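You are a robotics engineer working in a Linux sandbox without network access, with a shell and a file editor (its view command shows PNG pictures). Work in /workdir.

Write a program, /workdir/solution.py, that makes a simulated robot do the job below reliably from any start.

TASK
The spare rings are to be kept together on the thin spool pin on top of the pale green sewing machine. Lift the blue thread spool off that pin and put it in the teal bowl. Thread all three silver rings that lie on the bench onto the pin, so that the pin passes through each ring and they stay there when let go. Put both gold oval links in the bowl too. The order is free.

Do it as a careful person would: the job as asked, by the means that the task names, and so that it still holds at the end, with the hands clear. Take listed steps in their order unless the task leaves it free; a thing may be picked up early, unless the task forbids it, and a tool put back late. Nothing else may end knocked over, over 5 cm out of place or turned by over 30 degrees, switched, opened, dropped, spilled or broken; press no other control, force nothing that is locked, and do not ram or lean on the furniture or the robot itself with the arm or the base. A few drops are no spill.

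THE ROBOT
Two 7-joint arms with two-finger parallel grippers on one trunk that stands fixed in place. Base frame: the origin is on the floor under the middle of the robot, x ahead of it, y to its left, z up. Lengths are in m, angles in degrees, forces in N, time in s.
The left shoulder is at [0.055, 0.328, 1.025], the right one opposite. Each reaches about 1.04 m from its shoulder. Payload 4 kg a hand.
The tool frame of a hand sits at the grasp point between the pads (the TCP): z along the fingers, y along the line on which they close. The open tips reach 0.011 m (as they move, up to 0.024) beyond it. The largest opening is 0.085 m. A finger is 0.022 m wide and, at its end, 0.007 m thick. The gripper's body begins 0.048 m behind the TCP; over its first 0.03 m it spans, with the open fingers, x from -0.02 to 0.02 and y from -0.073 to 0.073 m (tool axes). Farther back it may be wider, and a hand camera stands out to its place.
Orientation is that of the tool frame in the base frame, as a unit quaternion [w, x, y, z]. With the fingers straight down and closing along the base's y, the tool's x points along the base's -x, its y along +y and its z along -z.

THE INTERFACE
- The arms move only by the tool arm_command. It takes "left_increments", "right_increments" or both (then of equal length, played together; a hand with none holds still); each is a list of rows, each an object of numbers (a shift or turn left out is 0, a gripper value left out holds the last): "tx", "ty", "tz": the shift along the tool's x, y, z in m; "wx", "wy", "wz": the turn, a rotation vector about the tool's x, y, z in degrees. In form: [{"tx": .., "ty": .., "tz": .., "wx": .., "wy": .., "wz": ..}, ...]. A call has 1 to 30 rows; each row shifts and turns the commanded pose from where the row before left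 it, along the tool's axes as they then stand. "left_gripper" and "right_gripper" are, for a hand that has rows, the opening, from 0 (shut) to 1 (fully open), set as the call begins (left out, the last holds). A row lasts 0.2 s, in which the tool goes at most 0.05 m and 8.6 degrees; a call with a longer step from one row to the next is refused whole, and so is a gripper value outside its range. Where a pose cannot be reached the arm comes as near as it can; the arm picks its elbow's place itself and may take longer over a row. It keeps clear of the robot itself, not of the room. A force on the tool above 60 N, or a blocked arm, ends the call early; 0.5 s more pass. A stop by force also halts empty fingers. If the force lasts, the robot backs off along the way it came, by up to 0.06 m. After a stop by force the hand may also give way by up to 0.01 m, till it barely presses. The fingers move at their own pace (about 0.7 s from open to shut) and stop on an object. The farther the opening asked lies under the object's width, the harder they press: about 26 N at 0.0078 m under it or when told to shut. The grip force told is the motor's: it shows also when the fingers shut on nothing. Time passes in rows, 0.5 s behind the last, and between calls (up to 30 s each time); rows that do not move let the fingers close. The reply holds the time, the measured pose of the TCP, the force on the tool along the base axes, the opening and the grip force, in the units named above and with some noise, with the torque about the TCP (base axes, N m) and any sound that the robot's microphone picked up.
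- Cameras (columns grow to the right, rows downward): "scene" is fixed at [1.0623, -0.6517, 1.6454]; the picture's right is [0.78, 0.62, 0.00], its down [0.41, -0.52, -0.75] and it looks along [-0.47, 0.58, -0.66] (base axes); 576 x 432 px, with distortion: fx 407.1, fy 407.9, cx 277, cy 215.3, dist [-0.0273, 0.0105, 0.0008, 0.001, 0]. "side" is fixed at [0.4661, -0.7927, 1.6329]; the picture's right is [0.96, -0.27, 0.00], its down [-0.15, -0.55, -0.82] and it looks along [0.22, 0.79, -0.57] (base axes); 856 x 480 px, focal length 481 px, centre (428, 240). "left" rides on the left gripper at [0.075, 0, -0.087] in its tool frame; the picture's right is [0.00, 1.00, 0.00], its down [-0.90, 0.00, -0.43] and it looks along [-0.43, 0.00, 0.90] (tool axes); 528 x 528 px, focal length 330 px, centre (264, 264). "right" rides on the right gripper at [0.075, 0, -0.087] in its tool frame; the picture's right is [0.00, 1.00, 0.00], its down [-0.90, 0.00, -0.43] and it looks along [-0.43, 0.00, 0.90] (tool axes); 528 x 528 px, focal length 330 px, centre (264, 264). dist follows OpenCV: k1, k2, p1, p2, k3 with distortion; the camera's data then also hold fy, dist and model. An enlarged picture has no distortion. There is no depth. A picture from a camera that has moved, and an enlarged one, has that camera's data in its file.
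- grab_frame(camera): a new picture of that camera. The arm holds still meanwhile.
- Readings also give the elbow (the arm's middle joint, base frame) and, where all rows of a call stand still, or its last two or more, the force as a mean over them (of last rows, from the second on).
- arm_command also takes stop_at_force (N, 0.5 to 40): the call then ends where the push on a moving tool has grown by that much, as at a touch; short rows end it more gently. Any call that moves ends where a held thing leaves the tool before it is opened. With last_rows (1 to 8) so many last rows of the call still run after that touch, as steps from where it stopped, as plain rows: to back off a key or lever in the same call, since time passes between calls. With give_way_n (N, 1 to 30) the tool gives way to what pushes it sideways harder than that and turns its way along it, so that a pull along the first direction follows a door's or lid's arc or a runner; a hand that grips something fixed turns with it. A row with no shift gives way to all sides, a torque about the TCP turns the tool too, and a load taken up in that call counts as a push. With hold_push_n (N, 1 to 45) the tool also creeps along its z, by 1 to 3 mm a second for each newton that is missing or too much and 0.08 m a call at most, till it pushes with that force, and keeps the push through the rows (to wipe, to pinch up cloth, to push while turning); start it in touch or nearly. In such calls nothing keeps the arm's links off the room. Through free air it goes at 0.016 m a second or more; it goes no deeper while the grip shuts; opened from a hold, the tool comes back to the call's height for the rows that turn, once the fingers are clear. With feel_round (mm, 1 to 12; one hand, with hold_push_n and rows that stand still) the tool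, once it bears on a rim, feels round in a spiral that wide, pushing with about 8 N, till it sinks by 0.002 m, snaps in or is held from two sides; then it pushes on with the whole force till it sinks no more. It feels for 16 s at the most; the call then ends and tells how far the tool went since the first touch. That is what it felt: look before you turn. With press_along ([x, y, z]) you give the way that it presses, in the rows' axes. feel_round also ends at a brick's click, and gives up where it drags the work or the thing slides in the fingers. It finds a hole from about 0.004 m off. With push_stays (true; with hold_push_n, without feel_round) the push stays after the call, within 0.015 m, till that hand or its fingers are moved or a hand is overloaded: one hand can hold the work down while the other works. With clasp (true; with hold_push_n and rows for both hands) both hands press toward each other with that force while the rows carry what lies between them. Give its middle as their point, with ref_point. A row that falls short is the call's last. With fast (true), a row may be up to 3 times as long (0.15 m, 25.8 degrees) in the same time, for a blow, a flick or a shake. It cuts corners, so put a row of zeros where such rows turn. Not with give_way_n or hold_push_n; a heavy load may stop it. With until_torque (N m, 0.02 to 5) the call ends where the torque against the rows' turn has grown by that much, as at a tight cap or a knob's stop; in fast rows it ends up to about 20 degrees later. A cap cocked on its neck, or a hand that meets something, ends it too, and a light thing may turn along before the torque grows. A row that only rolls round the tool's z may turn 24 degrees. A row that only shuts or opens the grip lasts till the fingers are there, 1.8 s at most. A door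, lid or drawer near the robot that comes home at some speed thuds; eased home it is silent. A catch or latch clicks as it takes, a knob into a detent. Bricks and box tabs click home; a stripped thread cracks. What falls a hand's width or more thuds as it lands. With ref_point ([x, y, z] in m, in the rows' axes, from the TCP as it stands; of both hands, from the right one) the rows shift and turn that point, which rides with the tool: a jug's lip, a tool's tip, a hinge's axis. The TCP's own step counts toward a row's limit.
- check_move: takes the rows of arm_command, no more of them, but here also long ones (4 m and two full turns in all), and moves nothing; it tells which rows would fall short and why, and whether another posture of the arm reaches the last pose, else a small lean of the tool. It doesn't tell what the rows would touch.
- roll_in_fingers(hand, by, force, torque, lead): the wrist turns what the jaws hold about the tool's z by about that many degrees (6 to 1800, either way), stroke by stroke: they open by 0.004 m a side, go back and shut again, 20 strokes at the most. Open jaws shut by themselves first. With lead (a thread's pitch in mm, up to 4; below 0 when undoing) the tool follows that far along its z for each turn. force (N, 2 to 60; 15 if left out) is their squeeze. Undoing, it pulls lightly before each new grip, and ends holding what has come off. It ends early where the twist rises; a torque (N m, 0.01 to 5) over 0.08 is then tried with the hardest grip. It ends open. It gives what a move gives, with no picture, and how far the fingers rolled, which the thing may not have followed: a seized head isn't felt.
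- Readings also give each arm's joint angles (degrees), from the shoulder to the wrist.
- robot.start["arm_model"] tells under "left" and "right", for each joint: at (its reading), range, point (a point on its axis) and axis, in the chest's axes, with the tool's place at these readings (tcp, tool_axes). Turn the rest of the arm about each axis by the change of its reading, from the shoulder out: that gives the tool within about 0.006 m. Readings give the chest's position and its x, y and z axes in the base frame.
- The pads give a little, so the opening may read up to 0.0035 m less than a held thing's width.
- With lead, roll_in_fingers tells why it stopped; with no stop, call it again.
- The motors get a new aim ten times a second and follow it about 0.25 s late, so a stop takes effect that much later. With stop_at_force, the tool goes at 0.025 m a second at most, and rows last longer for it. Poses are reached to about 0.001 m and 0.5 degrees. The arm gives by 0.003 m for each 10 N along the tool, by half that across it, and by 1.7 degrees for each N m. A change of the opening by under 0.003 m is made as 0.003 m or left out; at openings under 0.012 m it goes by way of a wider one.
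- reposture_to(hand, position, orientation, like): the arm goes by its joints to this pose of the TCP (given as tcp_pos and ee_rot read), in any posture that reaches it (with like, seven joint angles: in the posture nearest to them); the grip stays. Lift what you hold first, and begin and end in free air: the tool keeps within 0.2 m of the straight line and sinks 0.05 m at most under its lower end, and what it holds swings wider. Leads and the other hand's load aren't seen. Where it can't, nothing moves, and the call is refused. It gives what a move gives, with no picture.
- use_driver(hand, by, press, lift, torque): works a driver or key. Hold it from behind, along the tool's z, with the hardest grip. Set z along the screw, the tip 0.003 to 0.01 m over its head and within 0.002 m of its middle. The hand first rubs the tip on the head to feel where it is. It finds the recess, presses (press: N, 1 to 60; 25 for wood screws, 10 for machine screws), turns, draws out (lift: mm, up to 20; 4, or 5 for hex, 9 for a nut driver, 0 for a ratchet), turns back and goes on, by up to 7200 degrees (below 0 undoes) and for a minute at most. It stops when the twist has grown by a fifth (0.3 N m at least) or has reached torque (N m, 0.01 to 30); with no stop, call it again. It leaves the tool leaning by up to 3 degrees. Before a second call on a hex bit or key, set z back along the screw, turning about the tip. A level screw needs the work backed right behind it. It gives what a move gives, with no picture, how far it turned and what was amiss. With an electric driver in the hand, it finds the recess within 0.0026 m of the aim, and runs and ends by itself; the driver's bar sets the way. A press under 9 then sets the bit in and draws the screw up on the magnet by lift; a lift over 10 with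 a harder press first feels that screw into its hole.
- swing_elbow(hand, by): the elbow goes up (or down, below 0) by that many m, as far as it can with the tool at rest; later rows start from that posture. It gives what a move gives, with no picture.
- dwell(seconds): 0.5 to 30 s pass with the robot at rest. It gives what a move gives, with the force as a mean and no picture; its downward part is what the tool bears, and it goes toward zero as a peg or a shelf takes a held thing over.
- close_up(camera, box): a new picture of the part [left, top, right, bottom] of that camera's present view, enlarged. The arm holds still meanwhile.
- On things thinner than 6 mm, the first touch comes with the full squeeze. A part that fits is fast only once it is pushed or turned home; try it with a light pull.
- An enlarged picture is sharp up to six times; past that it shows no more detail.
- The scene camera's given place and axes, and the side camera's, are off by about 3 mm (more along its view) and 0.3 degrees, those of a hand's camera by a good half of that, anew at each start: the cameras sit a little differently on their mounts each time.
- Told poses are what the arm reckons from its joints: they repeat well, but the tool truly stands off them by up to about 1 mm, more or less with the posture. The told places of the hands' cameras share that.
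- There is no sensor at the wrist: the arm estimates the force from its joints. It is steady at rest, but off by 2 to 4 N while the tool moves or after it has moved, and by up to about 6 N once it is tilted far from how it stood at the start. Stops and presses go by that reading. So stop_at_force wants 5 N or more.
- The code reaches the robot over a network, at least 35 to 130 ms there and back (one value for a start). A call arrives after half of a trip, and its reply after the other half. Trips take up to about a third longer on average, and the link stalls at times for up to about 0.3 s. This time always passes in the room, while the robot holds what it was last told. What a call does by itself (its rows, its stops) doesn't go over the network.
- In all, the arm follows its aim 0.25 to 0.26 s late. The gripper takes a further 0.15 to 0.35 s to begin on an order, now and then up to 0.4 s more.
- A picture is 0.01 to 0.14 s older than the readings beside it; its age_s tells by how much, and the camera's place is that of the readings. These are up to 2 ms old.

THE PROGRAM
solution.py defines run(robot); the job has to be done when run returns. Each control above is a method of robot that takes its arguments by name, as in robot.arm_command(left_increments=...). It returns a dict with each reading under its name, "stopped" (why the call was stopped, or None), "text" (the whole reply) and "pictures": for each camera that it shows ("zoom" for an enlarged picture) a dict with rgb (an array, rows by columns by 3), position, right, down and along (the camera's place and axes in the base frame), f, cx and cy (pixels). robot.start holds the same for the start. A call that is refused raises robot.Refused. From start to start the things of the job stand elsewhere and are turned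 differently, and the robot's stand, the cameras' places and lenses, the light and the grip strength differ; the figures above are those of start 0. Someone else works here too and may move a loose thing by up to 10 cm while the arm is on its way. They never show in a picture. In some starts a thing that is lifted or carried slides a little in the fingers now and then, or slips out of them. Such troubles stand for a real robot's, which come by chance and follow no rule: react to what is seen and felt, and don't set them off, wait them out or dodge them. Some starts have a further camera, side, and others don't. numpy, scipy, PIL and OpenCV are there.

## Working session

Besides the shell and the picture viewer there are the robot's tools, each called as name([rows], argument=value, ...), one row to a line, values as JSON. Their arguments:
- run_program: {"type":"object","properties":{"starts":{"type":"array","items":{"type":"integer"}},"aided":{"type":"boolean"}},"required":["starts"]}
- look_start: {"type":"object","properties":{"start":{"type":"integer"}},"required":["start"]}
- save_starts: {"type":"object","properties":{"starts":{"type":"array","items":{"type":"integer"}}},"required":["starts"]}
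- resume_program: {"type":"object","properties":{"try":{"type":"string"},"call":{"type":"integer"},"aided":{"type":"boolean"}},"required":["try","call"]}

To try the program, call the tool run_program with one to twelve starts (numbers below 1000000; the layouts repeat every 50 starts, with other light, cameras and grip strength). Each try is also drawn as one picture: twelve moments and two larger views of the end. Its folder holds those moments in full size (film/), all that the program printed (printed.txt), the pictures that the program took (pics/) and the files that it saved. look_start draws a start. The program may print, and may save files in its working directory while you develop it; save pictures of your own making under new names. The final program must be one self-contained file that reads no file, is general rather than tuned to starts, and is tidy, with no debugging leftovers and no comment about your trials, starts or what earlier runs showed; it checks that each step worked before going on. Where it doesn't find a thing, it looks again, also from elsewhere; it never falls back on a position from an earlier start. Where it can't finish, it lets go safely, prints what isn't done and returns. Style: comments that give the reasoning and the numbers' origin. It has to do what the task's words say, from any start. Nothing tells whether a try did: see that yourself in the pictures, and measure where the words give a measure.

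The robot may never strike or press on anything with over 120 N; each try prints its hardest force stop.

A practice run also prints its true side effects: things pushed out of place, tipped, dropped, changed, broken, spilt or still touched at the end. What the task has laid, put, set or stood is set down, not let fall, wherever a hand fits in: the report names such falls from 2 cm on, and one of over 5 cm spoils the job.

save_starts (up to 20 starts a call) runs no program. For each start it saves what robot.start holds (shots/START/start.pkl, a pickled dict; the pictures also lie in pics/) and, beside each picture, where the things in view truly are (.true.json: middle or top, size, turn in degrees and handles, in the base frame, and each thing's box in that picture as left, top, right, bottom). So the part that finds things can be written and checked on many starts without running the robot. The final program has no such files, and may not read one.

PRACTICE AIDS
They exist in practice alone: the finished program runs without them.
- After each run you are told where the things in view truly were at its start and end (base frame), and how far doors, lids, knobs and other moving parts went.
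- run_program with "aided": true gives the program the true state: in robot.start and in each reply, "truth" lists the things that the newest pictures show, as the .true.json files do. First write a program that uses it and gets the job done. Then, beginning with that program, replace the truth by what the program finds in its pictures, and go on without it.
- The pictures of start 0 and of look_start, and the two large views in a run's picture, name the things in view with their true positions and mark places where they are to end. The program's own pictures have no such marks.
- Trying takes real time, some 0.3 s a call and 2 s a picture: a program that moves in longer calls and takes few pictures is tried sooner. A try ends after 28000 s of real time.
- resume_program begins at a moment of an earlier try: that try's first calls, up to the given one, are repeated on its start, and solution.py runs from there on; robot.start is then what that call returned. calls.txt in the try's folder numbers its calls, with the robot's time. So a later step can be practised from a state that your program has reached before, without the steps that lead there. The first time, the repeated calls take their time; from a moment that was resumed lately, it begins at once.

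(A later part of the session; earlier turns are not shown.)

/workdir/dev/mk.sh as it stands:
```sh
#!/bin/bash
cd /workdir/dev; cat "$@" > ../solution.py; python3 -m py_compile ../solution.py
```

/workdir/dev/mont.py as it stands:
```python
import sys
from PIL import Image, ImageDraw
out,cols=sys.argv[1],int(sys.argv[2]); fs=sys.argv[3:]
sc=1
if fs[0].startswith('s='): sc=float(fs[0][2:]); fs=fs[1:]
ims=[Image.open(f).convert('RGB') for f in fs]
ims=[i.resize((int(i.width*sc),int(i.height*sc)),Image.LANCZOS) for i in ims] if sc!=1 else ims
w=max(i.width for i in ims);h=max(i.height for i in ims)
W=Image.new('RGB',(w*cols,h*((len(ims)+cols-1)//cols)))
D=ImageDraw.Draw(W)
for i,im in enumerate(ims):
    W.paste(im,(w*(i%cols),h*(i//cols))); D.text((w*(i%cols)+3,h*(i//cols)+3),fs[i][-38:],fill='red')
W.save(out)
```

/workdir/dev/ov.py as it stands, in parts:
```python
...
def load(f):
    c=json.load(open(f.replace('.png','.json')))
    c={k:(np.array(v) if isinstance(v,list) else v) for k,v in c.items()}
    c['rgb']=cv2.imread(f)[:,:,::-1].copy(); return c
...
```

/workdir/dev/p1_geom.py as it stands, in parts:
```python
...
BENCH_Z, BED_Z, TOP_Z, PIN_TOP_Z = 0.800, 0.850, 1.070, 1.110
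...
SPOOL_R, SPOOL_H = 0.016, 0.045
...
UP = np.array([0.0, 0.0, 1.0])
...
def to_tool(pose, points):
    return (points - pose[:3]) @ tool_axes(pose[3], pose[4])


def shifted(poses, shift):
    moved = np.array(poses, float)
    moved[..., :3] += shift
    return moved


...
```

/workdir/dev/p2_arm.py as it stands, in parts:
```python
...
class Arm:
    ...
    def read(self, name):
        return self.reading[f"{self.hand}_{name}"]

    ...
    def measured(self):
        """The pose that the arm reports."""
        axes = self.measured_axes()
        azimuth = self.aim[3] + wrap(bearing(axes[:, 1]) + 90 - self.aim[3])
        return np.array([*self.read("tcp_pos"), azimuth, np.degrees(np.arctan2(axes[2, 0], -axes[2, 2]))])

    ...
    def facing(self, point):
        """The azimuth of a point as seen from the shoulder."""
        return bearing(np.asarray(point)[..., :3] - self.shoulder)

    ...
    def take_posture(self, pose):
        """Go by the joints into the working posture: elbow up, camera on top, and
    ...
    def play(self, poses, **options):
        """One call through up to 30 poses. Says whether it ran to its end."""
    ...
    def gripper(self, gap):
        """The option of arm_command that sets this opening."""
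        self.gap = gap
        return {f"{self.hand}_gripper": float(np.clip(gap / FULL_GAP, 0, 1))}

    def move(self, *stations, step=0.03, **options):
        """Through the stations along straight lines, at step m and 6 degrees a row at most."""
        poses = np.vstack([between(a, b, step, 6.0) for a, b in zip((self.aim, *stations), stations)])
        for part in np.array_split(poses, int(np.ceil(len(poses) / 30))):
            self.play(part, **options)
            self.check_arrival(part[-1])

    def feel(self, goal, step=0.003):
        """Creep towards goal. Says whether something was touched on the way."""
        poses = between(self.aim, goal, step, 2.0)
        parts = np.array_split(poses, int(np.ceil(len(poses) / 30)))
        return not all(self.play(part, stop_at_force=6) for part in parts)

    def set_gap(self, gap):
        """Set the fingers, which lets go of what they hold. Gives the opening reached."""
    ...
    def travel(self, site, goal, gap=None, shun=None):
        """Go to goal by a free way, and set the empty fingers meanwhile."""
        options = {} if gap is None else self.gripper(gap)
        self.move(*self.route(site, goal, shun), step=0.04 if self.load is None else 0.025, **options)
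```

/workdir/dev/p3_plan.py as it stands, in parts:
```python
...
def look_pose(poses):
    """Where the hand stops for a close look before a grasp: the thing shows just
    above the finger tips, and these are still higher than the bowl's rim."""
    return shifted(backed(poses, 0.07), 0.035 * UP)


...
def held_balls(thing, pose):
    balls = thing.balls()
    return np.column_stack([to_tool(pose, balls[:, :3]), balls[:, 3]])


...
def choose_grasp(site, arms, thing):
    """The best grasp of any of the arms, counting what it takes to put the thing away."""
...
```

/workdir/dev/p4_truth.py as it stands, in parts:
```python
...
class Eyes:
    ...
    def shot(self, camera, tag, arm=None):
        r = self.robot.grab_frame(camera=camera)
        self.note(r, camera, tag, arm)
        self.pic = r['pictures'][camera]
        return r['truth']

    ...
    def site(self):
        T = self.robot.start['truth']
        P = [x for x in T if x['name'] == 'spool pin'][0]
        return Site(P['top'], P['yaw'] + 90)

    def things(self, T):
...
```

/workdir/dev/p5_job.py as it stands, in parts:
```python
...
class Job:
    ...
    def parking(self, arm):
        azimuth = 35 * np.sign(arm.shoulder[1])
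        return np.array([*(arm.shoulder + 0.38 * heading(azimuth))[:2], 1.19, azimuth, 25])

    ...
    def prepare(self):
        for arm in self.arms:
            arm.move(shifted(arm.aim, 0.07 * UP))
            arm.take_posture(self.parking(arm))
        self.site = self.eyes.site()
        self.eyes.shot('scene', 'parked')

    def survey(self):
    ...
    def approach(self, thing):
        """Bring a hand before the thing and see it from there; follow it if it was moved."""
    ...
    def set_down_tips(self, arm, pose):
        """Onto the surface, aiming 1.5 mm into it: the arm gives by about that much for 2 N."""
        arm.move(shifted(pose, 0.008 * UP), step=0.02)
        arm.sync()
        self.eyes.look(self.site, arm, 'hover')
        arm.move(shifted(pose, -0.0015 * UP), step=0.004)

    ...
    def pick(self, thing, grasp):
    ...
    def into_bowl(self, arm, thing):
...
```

```bash
cd /workdir; cat > dev/x_slip.py <<'E'


def run(robot):
    job = Job(robot); job.prepare(); job.survey(); site = job.site
    log = open('log.txt', 'w')
    import builtins; real = builtins.print
    builtins.print = lambda *a, **k: real(*a, file=log)
    def carry(arm, thing, n):
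        base = arm.aim.copy(); t0 = arm.reading['time']; out = []
        try:
            for i in range(n):
                arm.move(shifted(base, [0, 0.10, 0.02]), base, step=0.02)
                T = job.eyes.things(job.eyes.shot(arm.hand, 'carry ' + thing.kind, arm))
                t = min([t for t in T if t.kind == thing.kind], key=lambda t: np.linalg.norm(t.centre - arm.aim[:3]))
                s = (to_tool(arm.measured(), t.centre) - arm.load[:, :3].mean(0)) * 1000
                out.append('%.0f,%.0f/%s' % (s[0], s[2], t.raw.get('tilt')))
        except Dropped:
            out.append('LOST')
        real(thing.kind, 'grip %.0f' % arm.read('grip_force'), 't %.0f' % (arm.reading['time'] - t0), ' '.join(out))
    spool = [t for t in site.things if t.kind == 'spool'][0]
    try:
        g = job.approach(spool); job.pick(spool, g); arm = g.arm
        arm.travel(site, np.array([0.60, -0.10, 0.87, arm.facing([0.6, -0.1, 0]), 45]))
        carry(arm, spool, 20)
        if arm.load is not None: job.into_bowl(arm, spool)
    except Setback as e: real('spool', e)
    for k in range(4):
        try:
            for arm in job.arms:
                arm.move(shifted(arm.aim, 0.05 * UP))
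                arm.take_posture(job.parking(arm))
            job.survey()
            ring = min([t for t in site.things if t.kind == 'ring'], key=lambda t: np.linalg.norm(t.centre[:2] - [0.62, -0.08]))
            g = job.approach(ring); job.pick(ring, g); arm = g.arm
            arm.move(shifted(g.pose, 0.025 * UP))
            carry(arm, ring, 8)
            if arm.load is not None:
                arm.move(shifted(g.pose, 0.001 * UP), step=0.005); arm.set_gap(0.057); arm.move(look_pose(g.pose))
        except Setback as e: real('ring', e)
E
dev/mk.sh p1_geom.py p2_arm.py p3_plan.py p4_truth.py p5_job.py x_slip.py
```

```text
(no output)
```

run_program(starts=[9,5], aided=true)

```text
start 9: the program ran to its end; ended at 343 s after 175 calls; force stops 0; side effects: harness ring was let fall 3 cm into its place; picture: runs/015_start9/film.png
truly, at the start (base frame, m): thread spool middle [0.885, -0.05, 1.092], turned -90.0 degrees; bowl middle [0.606, 0.256, 0.831], turned -54.0 degrees; harness ring middle [0.741, -0.05, 0.803], turned 13.0 degrees; spool pin top [0.885, -0.05, 1.07], turned -90.0 degrees; harness ring middle [0.815, -0.208, 0.803], turned 7.0 degrees; harness ring middle [0.552, 0.037, 0.803], turned -137.0 degrees; hook link middle [0.586, 0.136, 0.802], turned 179.0 degrees; hook link middle [0.535, -0.102, 0.802], turned -116.0 degrees
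truly, at the end (base frame, m): thread spool middle [0.608, 0.257, 0.82], turned -98.0 degrees; bowl middle [0.606, 0.256, 0.831], turned -54.0 degrees; harness ring middle [0.743, 0.069, 0.803], turned 14.0 degrees; spool pin top [0.885, -0.05, 1.07], turned -90.0 degrees; harness ring middle [0.815, -0.208, 0.803], turned 7.0 degrees; harness ring middle [0.552, 0.1, 0.803], turned -136.0 degrees; hook link middle [0.586, 0.136, 0.802], turned 179.0 degrees; hook link middle [0.535, -0.102, 0.802], turned -116.0 degrees; sewing machine start button middle [0.822, -0.075, 0.9], slid to -0.0 (shut 0.0, open 0.003); sewing machine middle [0.885, 0.05, 0.955], turned -90.0 degrees; presser foot lifter middle [0.892, 0.211, 0.922], slid to 0.0003 (shut 0.0, open 0.03)
truly, parts that move: sewing machine hand wheel turns from 0 (shut) to 360 (open) degrees: -0 at the start, -0 to -0 on the way, -0 at the end; sewing machine start button slides from 0 (shut) to 3 (open) mm: -0 at the start, -0 to -0 on the way, -0 at the end; presser foot lifter slides from 0 (shut) to 30 (open) mm: 0.3 at the start, 0.3 to 0.3 on the way, 0.3 at the end; bells drawer slides from 0 (shut) to 120 (open) mm: 0 at the start, 0 to 0 on the way, 0 at the end; ribbon drawer slides from 0 (shut) to 340 (open) mm: 0 at the start, 0 to 0 on the way, 0 at the end
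SURVEY [('spool', array([ 0.885, -0.05 ,  1.092])), ('ring', array([ 0.741, -0.05 ,  0.803])), ('ring', array([ 0.815, -0.208,  0.803])), ('ring', array([0.552, 0.037, 0.803])), ('link', array([0.586, 0.136, 0.802])), ('link', array([ 0.535, -0.102,  0.802]))]
spool grip 43 t 64 -0,-0/24 -0,-0/24 0,-1/24 -0,-0/24 -0,-0/24 -0,-1/24 -0,-0/24 -1,-0/24 -1,-1/24 -0,-0/24 -1,-1/24 -1,-1/24 -0,-1/24 0,-1/24 0,-1/24 -0,-1/24 0,-1/24 -0,-2/24 -1,-1/24 -1,-2/24
ring grip 2 t 5 0,1/0 LOST
ring grip 0 t 16 0,-1/0 0,-0/0 -0,0/0 0,-1/0 LOST
ring grip 1 t 12 -1,1/0 -1,1/0 -1,1/0 LOST
ring grip 2 t 21 1,-0/0 1,0/0 1,-0/0 0,-0/0 1,-0/0 1,1/0 LOST

start 5: the program ran to its end; ended at 375 s after 215 calls; force stops 0; side effects: none; picture: runs/015_start5/film.png
truly, at the start (base frame, m): thread spool middle [0.885, 0.0, 1.092], turned -90.0 degrees; bowl middle [0.644, 0.336, 0.831], turned 128.0 degrees; harness ring middle [0.702, 0.118, 0.803], turned 173.0 degrees; spool pin top [0.885, 0.0, 1.07], turned -90.0 degrees; harness ring middle [0.741, -0.148, 0.803], turned 40.0 degrees; harness ring middle [0.536, -0.115, 0.803], turned -160.0 degrees; hook link middle [0.627, -0.204, 0.802], turned -108.0 degrees; hook link middle [0.699, 0.005, 0.802], turned 96.0 degrees
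truly, at the end (base frame, m): thread spool middle [0.646, 0.335, 0.82], turned -83.0 degrees; bowl middle [0.644, 0.336, 0.831], turned 128.0 degrees; harness ring middle [0.702, 0.118, 0.803], turned 173.0 degrees; spool pin top [0.885, 0.0, 1.07], turned -90.0 degrees; harness ring middle [0.741, -0.148, 0.803], turned 40.0 degrees; harness ring middle [0.536, -0.114, 0.803], turned -155.0 degrees; hook link middle [0.627, -0.204, 0.802], turned -108.0 degrees; hook link middle [0.699, 0.005, 0.802], turned 96.0 degrees; ribbon drawer middle [0.707, 0.003, 0.684], slid to 0.0 (shut 0.0, open 0.34); sewing machine start button middle [0.822, -0.025, 0.9], slid to -0.0 (shut 0.0, open 0.003); unsewn rosette middle [0.674, -0.32, 0.805], turned -90.0 degrees; sewing machine hand wheel middle [0.885, -0.109, 1.02], turned to -0.0 degrees (shut 0.0, open 360.0); sewing machine middle [0.885, 0.1, 0.955], turned -90.0 degrees; unsewn rosette middle [0.674, -0.45, 0.805], turned -90.0 degrees
truly, parts that move: sewing machine hand wheel turns from 0 (shut) to 360 (open) degrees: -0 at the start, -0 to -0 on the way, -0 at the end; sewing machine start button slides from 0 (shut) to 3 (open) mm: -0 at the start, -0 to -0 on the way, -0 at the end; presser foot lifter slides from 0 (shut) to 30 (open) mm: 0.3 at the start, 0.3 to 0.3 on the way, 0.3 at the end; bells drawer slides from 0 (shut) to 120 (open) mm: 0 at the start, 0 to 0 on the way, 0 at the end; ribbon drawer slides from 0 (shut) to 340 (open) mm: 0 at the start, 0 to 0 on the way, 0 at the end
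SURVEY [('spool', array([0.885, 0.   , 1.092])), ('ring', array([0.702, 0.118, 0.803])), ('ring', array([ 0.741, -0.148,  0.803])), ('ring', array([ 0.536, -0.115,  0.803])), ('link', array([ 0.627, -0.204,  0.802])), ('link', array([0.699, 0.005, 0.802]))]
spool grip 29 t 61 0,0/14 0,0/14 -0,0/14 -0,0/14 -0,0/14 -0,0/14 -0,1/14 1,-0/14 1,0/14 -1,0/14 -0,-0/14 0,0/14 -1,0/14 -1,1/14 -0,0/14 0,0/14 -0,1/14 -1,0/14 -0,0/14 0,1/14
ring grip 28 t 25 1,1/0 1,1/0 1,0/0 1,0/0 1,1/0 1,0/0 1,1/0 1,1/0
ring grip 29 t 25 -0,0/0 -0,-0/0 1,0/0 0,0/0 -0,0/0 1,0/0 0,0/0 -0,0/0
ring grip 28 t 26 -1,-1/0 -1,-1/0 -1,-0/0 -1,-1/0 -0,-0/0 -0,0/0 -0,-1/0 0,-1/0
ring grip 29 t 25 1,1/0 0,1/0 1,0/0 1,1/0 1,1/0 1,0/0 0,0/0 1,1/0
```

```bash
cd /workdir; cat > dev/x_slip.py <<'E'


def run(robot):
    log = open('log.txt', 'w')
    import builtins; real = builtins.print
    builtins.print = lambda *a, **k: real(*a, file=log)
    job = Job(robot); job.prepare(); job.survey(); site = job.site
    def see(arm, kind):
        T = job.eyes.things(job.eyes.shot(arm.hand, 'carry ' + kind, arm))
        return min([t for t in T if t.kind == kind], key=lambda t: np.linalg.norm(t.centre - arm.aim[:3]))
    def carry(arm, thing, n, tag):
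        base = arm.aim.copy(); t0 = arm.reading['time']; out = []
        try:
            for i in range(n):
                arm.move(shifted(base, [0, 0.10, 0.01]), base, shifted(base, [0, 0.10, 0.01]), base, step=0.02)
                t = see(arm, thing.kind)
                s = (to_tool(arm.measured(), t.centre) - arm.load[:, :3].mean(0)) * 1000
                out.append('%.0f,%.0f/%s' % (s[0], s[2], t.raw.get('tilt')))
        except Dropped:
            out.append('LOST')
        real(tag, 'grip %.0f' % arm.read('grip_force'), 't %.0f' % (arm.reading['time'] - t0), ' '.join(out))
    spool = [t for t in site.things if t.kind == 'spool'][0]
    g = job.approach(spool); job.pick(spool, g); arm = g.arm
    spot = np.array([0.66, -0.16, BENCH_Z + SPOOL_H / 2])
    az = float(arm.facing(spot))
    arm.travel(site, np.array([*spot[:2], 0.88, az, 45]))
    # stand the spool on the bench: the hand must lean as it did on the pin, so over the bench's front it is simply laid
    arm.move(np.array([*spot[:2], 0.86, az, 20])); arm.feel(np.array([*spot[:2], 0.83, az, 20])); arm.set_gap(0.06); arm.move(shifted(arm.aim, 0.08 * UP))
    for k in range(5):
        t = see(arm, 'spool'); site.things.append(t)
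        g = choose_grasp(site, [arm], t)
        arm.travel(site, look_pose(g.pose), gap=g.opening); t2 = see(arm, 'spool'); g.pose = shifted(g.pose, (t2.centre - t.centre) * [1, 1, 0]); t.centre = t2.centre
        try:
            job.pick(t, g); arm.move(shifted(g.pose, 0.015 * UP))
            carry(arm, t, 5, 'spool')
            if arm.load is not None: arm.move(shifted(g.pose, 0.001 * UP), step=0.005)
        except Setback as e: real('spool', e)
        arm.set_gap(0.07); arm.move(shifted(arm.aim, 0.08 * UP))
        if t in site.things: site.things.remove(t)
    # rings held still, and with the lightest squeeze
    for k, mode in enumerate(['still', 'still', 'light', 'light', 'light']):
        try:
            for a in job.arms:
                a.move(shifted(a.aim, 0.05 * UP)); a.take_posture(job.parking(a))
            job.survey()
            ring = min([t for t in site.things if t.kind == 'ring'], key=lambda t: np.linalg.norm(t.centre[:2] - [0.62, 0.0]))
            g = job.approach(ring); arm = g.arm
            if mode == 'light':
                job.set_down_tips(arm, g.pose)
                for _ in range(2): arm.play([arm.aim], **arm.gripper(0.038))
                arm.gap = arm.read('finger_gap'); arm.load = held_balls(ring, g.pose); site.things.remove(ring)
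            else: job.pick(ring, g)
            arm.move(shifted(g.pose, 0.02 * UP))
            if mode == 'still':
                r = robot.dwell(seconds=30); arm.reading = r
                real('ring still', r[arm.hand + '_finger_gap'], r[arm.hand + '_grip_force'])
            else: carry(arm, ring, 5, 'ring light')
            if arm.load is not None: arm.move(shifted(g.pose, 0.001 * UP), step=0.005)
            arm.set_gap(0.057); arm.move(look_pose(g.pose))
        except Setback as e: real('ring', mode, e)
E
dev/mk.sh p1_geom.py p2_arm.py p3_plan.py p4_truth.py p5_job.py x_slip.py
```

```text
(no output)
```

run_program(starts=[9], aided=true)

```text
start 9: the program ran to its end; ended at 498 s after 226 calls; force stops 0; side effects: none; picture: runs/016_start9/film.png
truly, at the start (base frame, m): thread spool middle [0.885, -0.05, 1.092], turned -90.0 degrees; bowl middle [0.606, 0.256, 0.831], turned -54.0 degrees; harness ring middle [0.741, -0.05, 0.803], turned 13.0 degrees; spool pin top [0.885, -0.05, 1.07], turned -90.0 degrees; harness ring middle [0.815, -0.208, 0.803], turned 7.0 degrees; harness ring middle [0.552, 0.037, 0.803], turned -137.0 degrees; hook link middle [0.586, 0.136, 0.802], turned 179.0 degrees; hook link middle [0.535, -0.102, 0.802], turned -116.0 degrees
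truly, at the end (base frame, m): thread spool middle [0.654, -0.159, 0.816], turned 51.0 degrees; bowl middle [0.606, 0.256, 0.831], turned -54.0 degrees; harness ring middle [0.741, -0.05, 0.803], turned 13.0 degrees; spool pin top [0.885, -0.05, 1.07], turned -90.0 degrees; harness ring middle [0.815, -0.208, 0.803], turned 7.0 degrees; harness ring middle [0.541, 0.136, 0.803], turned -134.0 degrees; hook link middle [0.586, 0.136, 0.802], turned 179.0 degrees; hook link middle [0.535, -0.102, 0.802], turned -116.0 degrees; ribbon drawer middle [0.707, -0.047, 0.684], slid to 0.0 (shut 0.0, open 0.34); sewing machine start button middle [0.822, -0.075, 0.9], slid to -0.0 (shut 0.0, open 0.003); sewing machine middle [0.885, 0.05, 0.955], turned -90.0 degrees; sewing machine hand wheel middle [0.885, -0.159, 1.02], turned to -0.0 degrees (shut 0.0, open 360.0); unsewn rosette middle [0.674, -0.37, 0.805], turned -90.0 degrees; presser foot lifter middle [0.892, 0.211, 0.922], slid to 0.0003 (shut 0.0, open 0.03)
truly, parts that move: sewing machine hand wheel turns from 0 (shut) to 360 (open) degrees: -0 at the start, -0 to -0 on the way, -0 at the end; sewing machine start button slides from 0 (shut) to 3 (open) mm: -0 at the start, -0 to -0 on the way, -0 at the end; presser foot lifter slides from 0 (shut) to 30 (open) mm: 0.3 at the start, 0.3 to 0.3 on the way, 0.3 at the end; bells drawer slides from 0 (shut) to 120 (open) mm: 0 at the start, 0 to 0 on the way, 0 at the end; ribbon drawer slides from 0 (shut) to 340 (open) mm: 0 at the start, 0 to 0 on the way, 0 at the end
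spool grip 43 t 28 0,2/90 1,2/90 1,2/90 1,2/90 1,1/90
spool grip 33 t 3 LOST
spool the jaws shut to 32 mm on the spool
spool the jaws shut to 32 mm on the spool
spool the jaws shut to 31 mm on the spool
ring still 0.0403 43.3
ring still 0.0416 42.4
ring light grip 18 t 28 -1,-1/0 -1,-0/0 -1,0/0 -2,-1/1 -2,-2/1
ring light grip 20 t 28 1,-0/0 1,-0/0 1,0/0 -0,0/0 -0,0/0
ring light grip 0 t 15 0,-1/0 -0,-1/0 LOST
```

```bash
cd /workdir; grep -E "GRASP|shut|lifted" runs/016_start9/log.txt | head -12 | cut -c1-150; python3 - <<'E'
import json
S=json.load(open('runs/016_start9/shots.json'))
for s in S[:30]:
    for t in s['truth']:
        if t['name']=='thread spool' and ('carry' in s['tag'] or 'lifted' in s['tag']): print(s['tag'], t['centre'], t.get('yaw'), t.get('tilt'), [round(x,1) for x in s['aim'][3:]], s['gap'])
print([t for t in S[12]['truth'] if t['name']=='thread spool'])
E
```

```text
GRASP spool [ 0.885 -0.05   1.092] left [  0.8765  -0.0461   1.1004 -24.7249  70.    ] open 0.056 cost 2.3 None
  shut: t 43.6 left [  0.8772  -0.047    1.0998 -24.6261  69.9099] gap 0.0317 F [-0.2, -0.7, 0.8] q [21.4, 48.2, -7.5, 60.7, 71.4, 3.8, -66.6] 
   lifted slid [ 0.3296 -0.1746 -1.5296] at [ 0.885 -0.05   1.144] tilt 0 [1.121, 1.167] yaw -90.0
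  shut: t 66.2 left [  0.6649  -0.1602   0.8314 -39.1384  20.1384] gap 0.0314 F [0.3, -0.7, 0.1] q [26.0, 68.7, -44.5, 44.3, 48.6, 59.2, -19.3] 
   lifted slid [ 0.8329 -0.2755  2.0217] at [ 0.65  -0.148  0.916] tilt 90 [0.896, 0.936] yaw -130.0
  shut: t 110.7 left [  0.6662  -0.16     0.8297 -39.1332  19.888 ] gap 0.0307 F [0.5, 0.2, 1.4] q [26.4, 68.8, -43.6, 43.6, 47.6, 59.3, -18.7] 
   lifted slid [ 0.8502  0.3556 -0.0235] at [ 0.65  -0.148  0.916] tilt 90 [0.896, 0.936] yaw -129.0
  shut: t 128.7 left [  0.6561  -0.1508   0.8304 -38.8079  19.7138] gap 0.0317 F [0.0, -0.3, 0.9] q [24.9, 66.8, -43.1, 48.7, 47.4, 57.2, -20.9] 
  shut: t 142.5 left [  0.6537  -0.1518   0.8308 -39.2757  20.2567] gap 0.032 F [-0.8, -1.6, 0.7] q [24.7, 66.4, -43.3, 50.1, 48.2, 56.2, -21.5] 
  shut: t 154.7 left [  0.6537  -0.1558   0.8301 -38.8948  20.0266] gap 0.0314 F [0.7, 0.2, -0.5] q [25.7, 66.6, -42.1, 48.9, 46.9, 56.6, -21.2] 
GRASP ring [0.552 0.037 0.803] right [ 0.5449  0.0334  0.8233 26.7467 48.    ] open 0.057 cost 0.2 None
  shut: t 194.3 right [ 0.5449  0.0336  0.8228 26.5138 48.2328] gap 0.0403 F [1.4, -1.0, 2.4] q [-112.8, -50.1, -140.3, 118.5, 21.1, -30.5, -48.3] 
lifted spool [0.885, -0.05, 1.144] -90.0 0 [-24.6, 69.9] 0.0317
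carry spool [0.668, -0.163, 0.816] -126.0 90 [-39.3, 20.2] 0.0602
carry spool [0.668, -0.163, 0.816] -126.0 90 [-39.1, 20.1] 0.048
lifted spool [0.65, -0.148, 0.916] -130.0 90 [-39.1, 20.1] 0.0314
carry spool [0.668, -0.163, 0.83] -130.0 90 [-39.0, 19.9] 0.0314
carry spool [0.668, -0.163, 0.83] -130.0 90 [-39.1, 19.9] 0.0314
carry spool [0.668, -0.164, 0.83] -130.0 90 [-39.1, 19.9] 0.0314
carry spool [0.669, -0.163, 0.83] -130.0 90 [-39.0, 19.9] 0.0314
carry spool [0.668, -0.163, 0.831] -129.0 90 [-39.1, 19.9] 0.0314
carry spool [0.669, -0.163, 0.816] -129.0 90 [-39.1, 19.8] 0.0694
carry spool [0.669, -0.163, 0.816] -129.0 90 [-39.1, 19.9] 0.048
lifted spool [0.65, -0.148, 0.916] -129.0 90 [-39.1, 19.8] 0.0307
carry spool [0.659, -0.153, 0.816] -129.0 90 [-38.9, 20.3] 0.0707
carry spool [0.659, -0.153, 0.816] -129.0 90 [-38.9, 20.3] 0.061
carry spool [0.656, -0.155, 0.816] 51.0 90 [-38.8, 19.8] 0.0701
carry spool [0.656, -0.155, 0.816] 51.0 90 [-38.8, 19.8] 0.061
carry spool [0.656, -0.158, 0.816] 51.0 90 [-39.3, 20.2] 0.0704
carry spool [0.656, -0.158, 0.816] 51.0 90 [-39.3, 20.3] 0.061
[{'name': 'thread spool', 'centre': [0.668, -0.163, 0.83], 'size': [0.032, 0.032, 0.045], 'yaw': -130.0, 'tilt': 90, 'foot_top_z': [0.81, 0.851]}]
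```

```bash
cd /workdir; cat > dev/ds.py <<'E'
import json, glob, os, numpy as np, cv2
def load(f):
    c=json.load(open(f[:-4]+'.json'))
    c['rgb']=cv2.imread(f)[:,:,::-1].copy(); c['file']=f; return c
def shots(run):
    S=json.load(open(run+'/shots.json')); F=sorted(f for f in glob.glob(run+'/pics/*.png') if not os.path.basename(f).startswith('000_'))
    out=[];i=0
    for s in S:
        want='zoom' if s['zoom'] else s['camera']
        j=i
        while j<len(F) and not (F[j].endswith('_'+want+'.png') and np.allclose(json.load(open(F[j][:-4]+'.json'))['position'],s['position'],atol=2e-4)): j+=1
        if j==len(F): continue
        s['file']=F[j]; s['run']=run; i=j+1; out.append(s)
    return out
def all_shots(pat='runs/01[3-6]_*'):
    return [s for r in sorted(glob.glob(pat)) if os.path.exists(r+'/shots.json') for s in shots(r)]
E
python3 - <<'E'
import sys; sys.path.insert(0,'dev')
from ds import *
import collections,subprocess
A=all_shots(); print(len(A),collections.Counter(s['tag'] for s in A))
fs=[]
for r in ['014_start4','014_start5','014_start7','014_start9','014_start22','014_start23']:
    fs+= [s['file'] for s in A if r in s['run']+'' and s['run'].endswith(r) and s['tag']=='survey'][:2]
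subprocess.run(['python3','dev/mont.py','/tmp/m.png','4','s=0.8']+fs)
print(json.load(open(fs[0][:-4]+'.json')))
E
```

```text
585 Counter({'survey': 74, 'carry ring': 58, 'hover': 56, 'carry spool': 55, 'pre ring': 45, 'lifted ring': 33, 'pre link': 25, 'over pin ring': 24, 'over pin zoom': 24, 'after pin ring': 23, 'after pin zoom': 23, 'over bowl link': 19, 'after bowl link': 19, 'lifted link': 16, 'hover spool': 15, 'pre spool': 12, 'pre spool zoom': 12, 'lifted spool': 12, 'over bowl spool': 11, 'after bowl spool': 11, 'parked': 11, 'end': 5, 'dragged': 2})
{'position': [0.607, -0.2512, 1.2644], 'right': [0.0003, -1.0, -0.0025], 'down': [-0.9971, -0.0001, -0.0768], 'along': [0.0768, 0.0025, -0.997], 'f': 330.4, 'cx': 264.0, 'cy': 264.0, 'age_s': 0.04}
```

View /tmp/m.png

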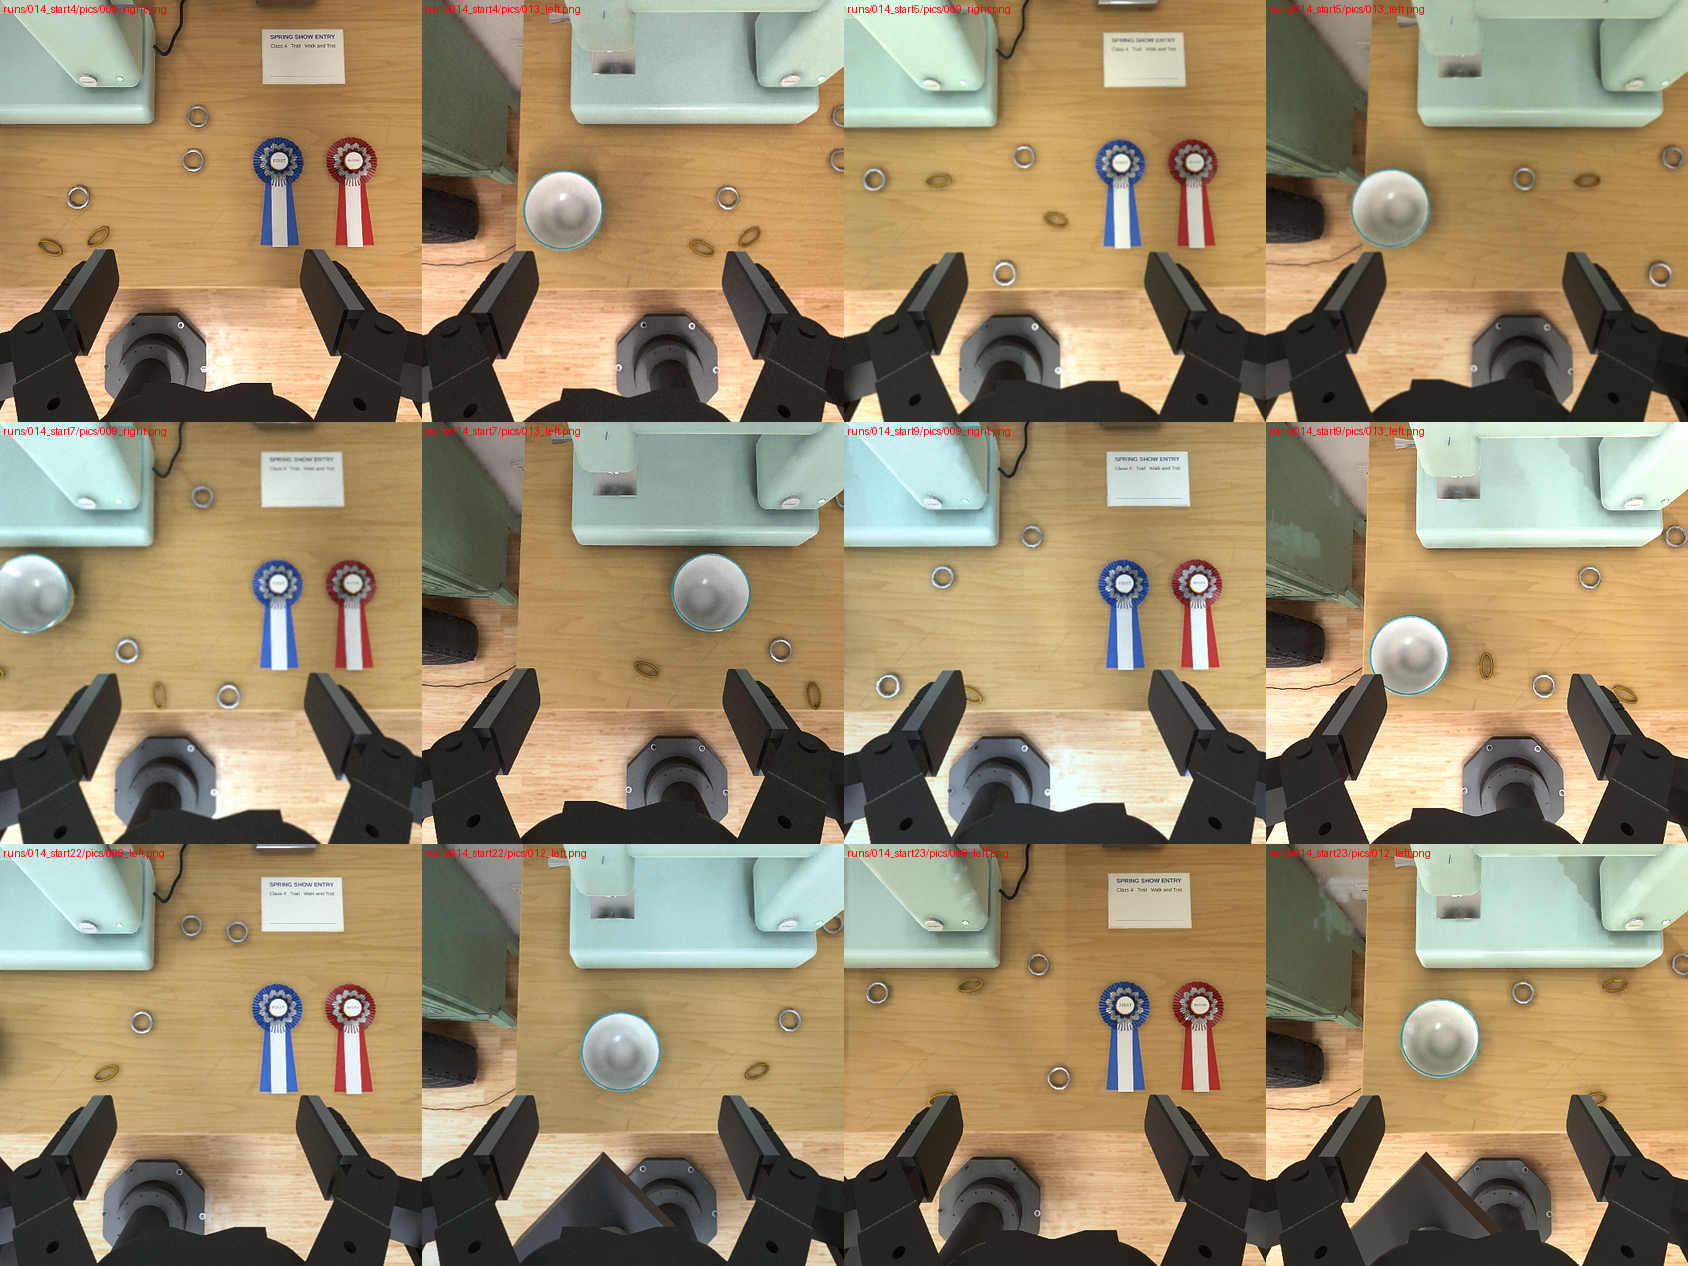

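```bash
cd /workdir; python3 - <<'E'
import sys; sys.path.insert(0,'dev')
from ds import *
import subprocess
A=all_shots()
fs=[]
def g(r,tag,i=0): return [s['file'] for s in A if s['run'].endswith(r) and s['tag']==tag][i]
for r in ['014_start7','014_start9']:
    fs+=[g(r,'pre link',1),g(r,'hover',1),g(r,'over bowl link',1),g(r,'after bowl spool'),g(r,'pre spool'),g(r,'hover spool'),g(r,'over pin ring',1),g(r,'after pin ring',1)]
subprocess.run(['python3','dev/mont.py','/tmp/m.png','4','s=0.8']+fs)
E
```

```text
(no output)
```

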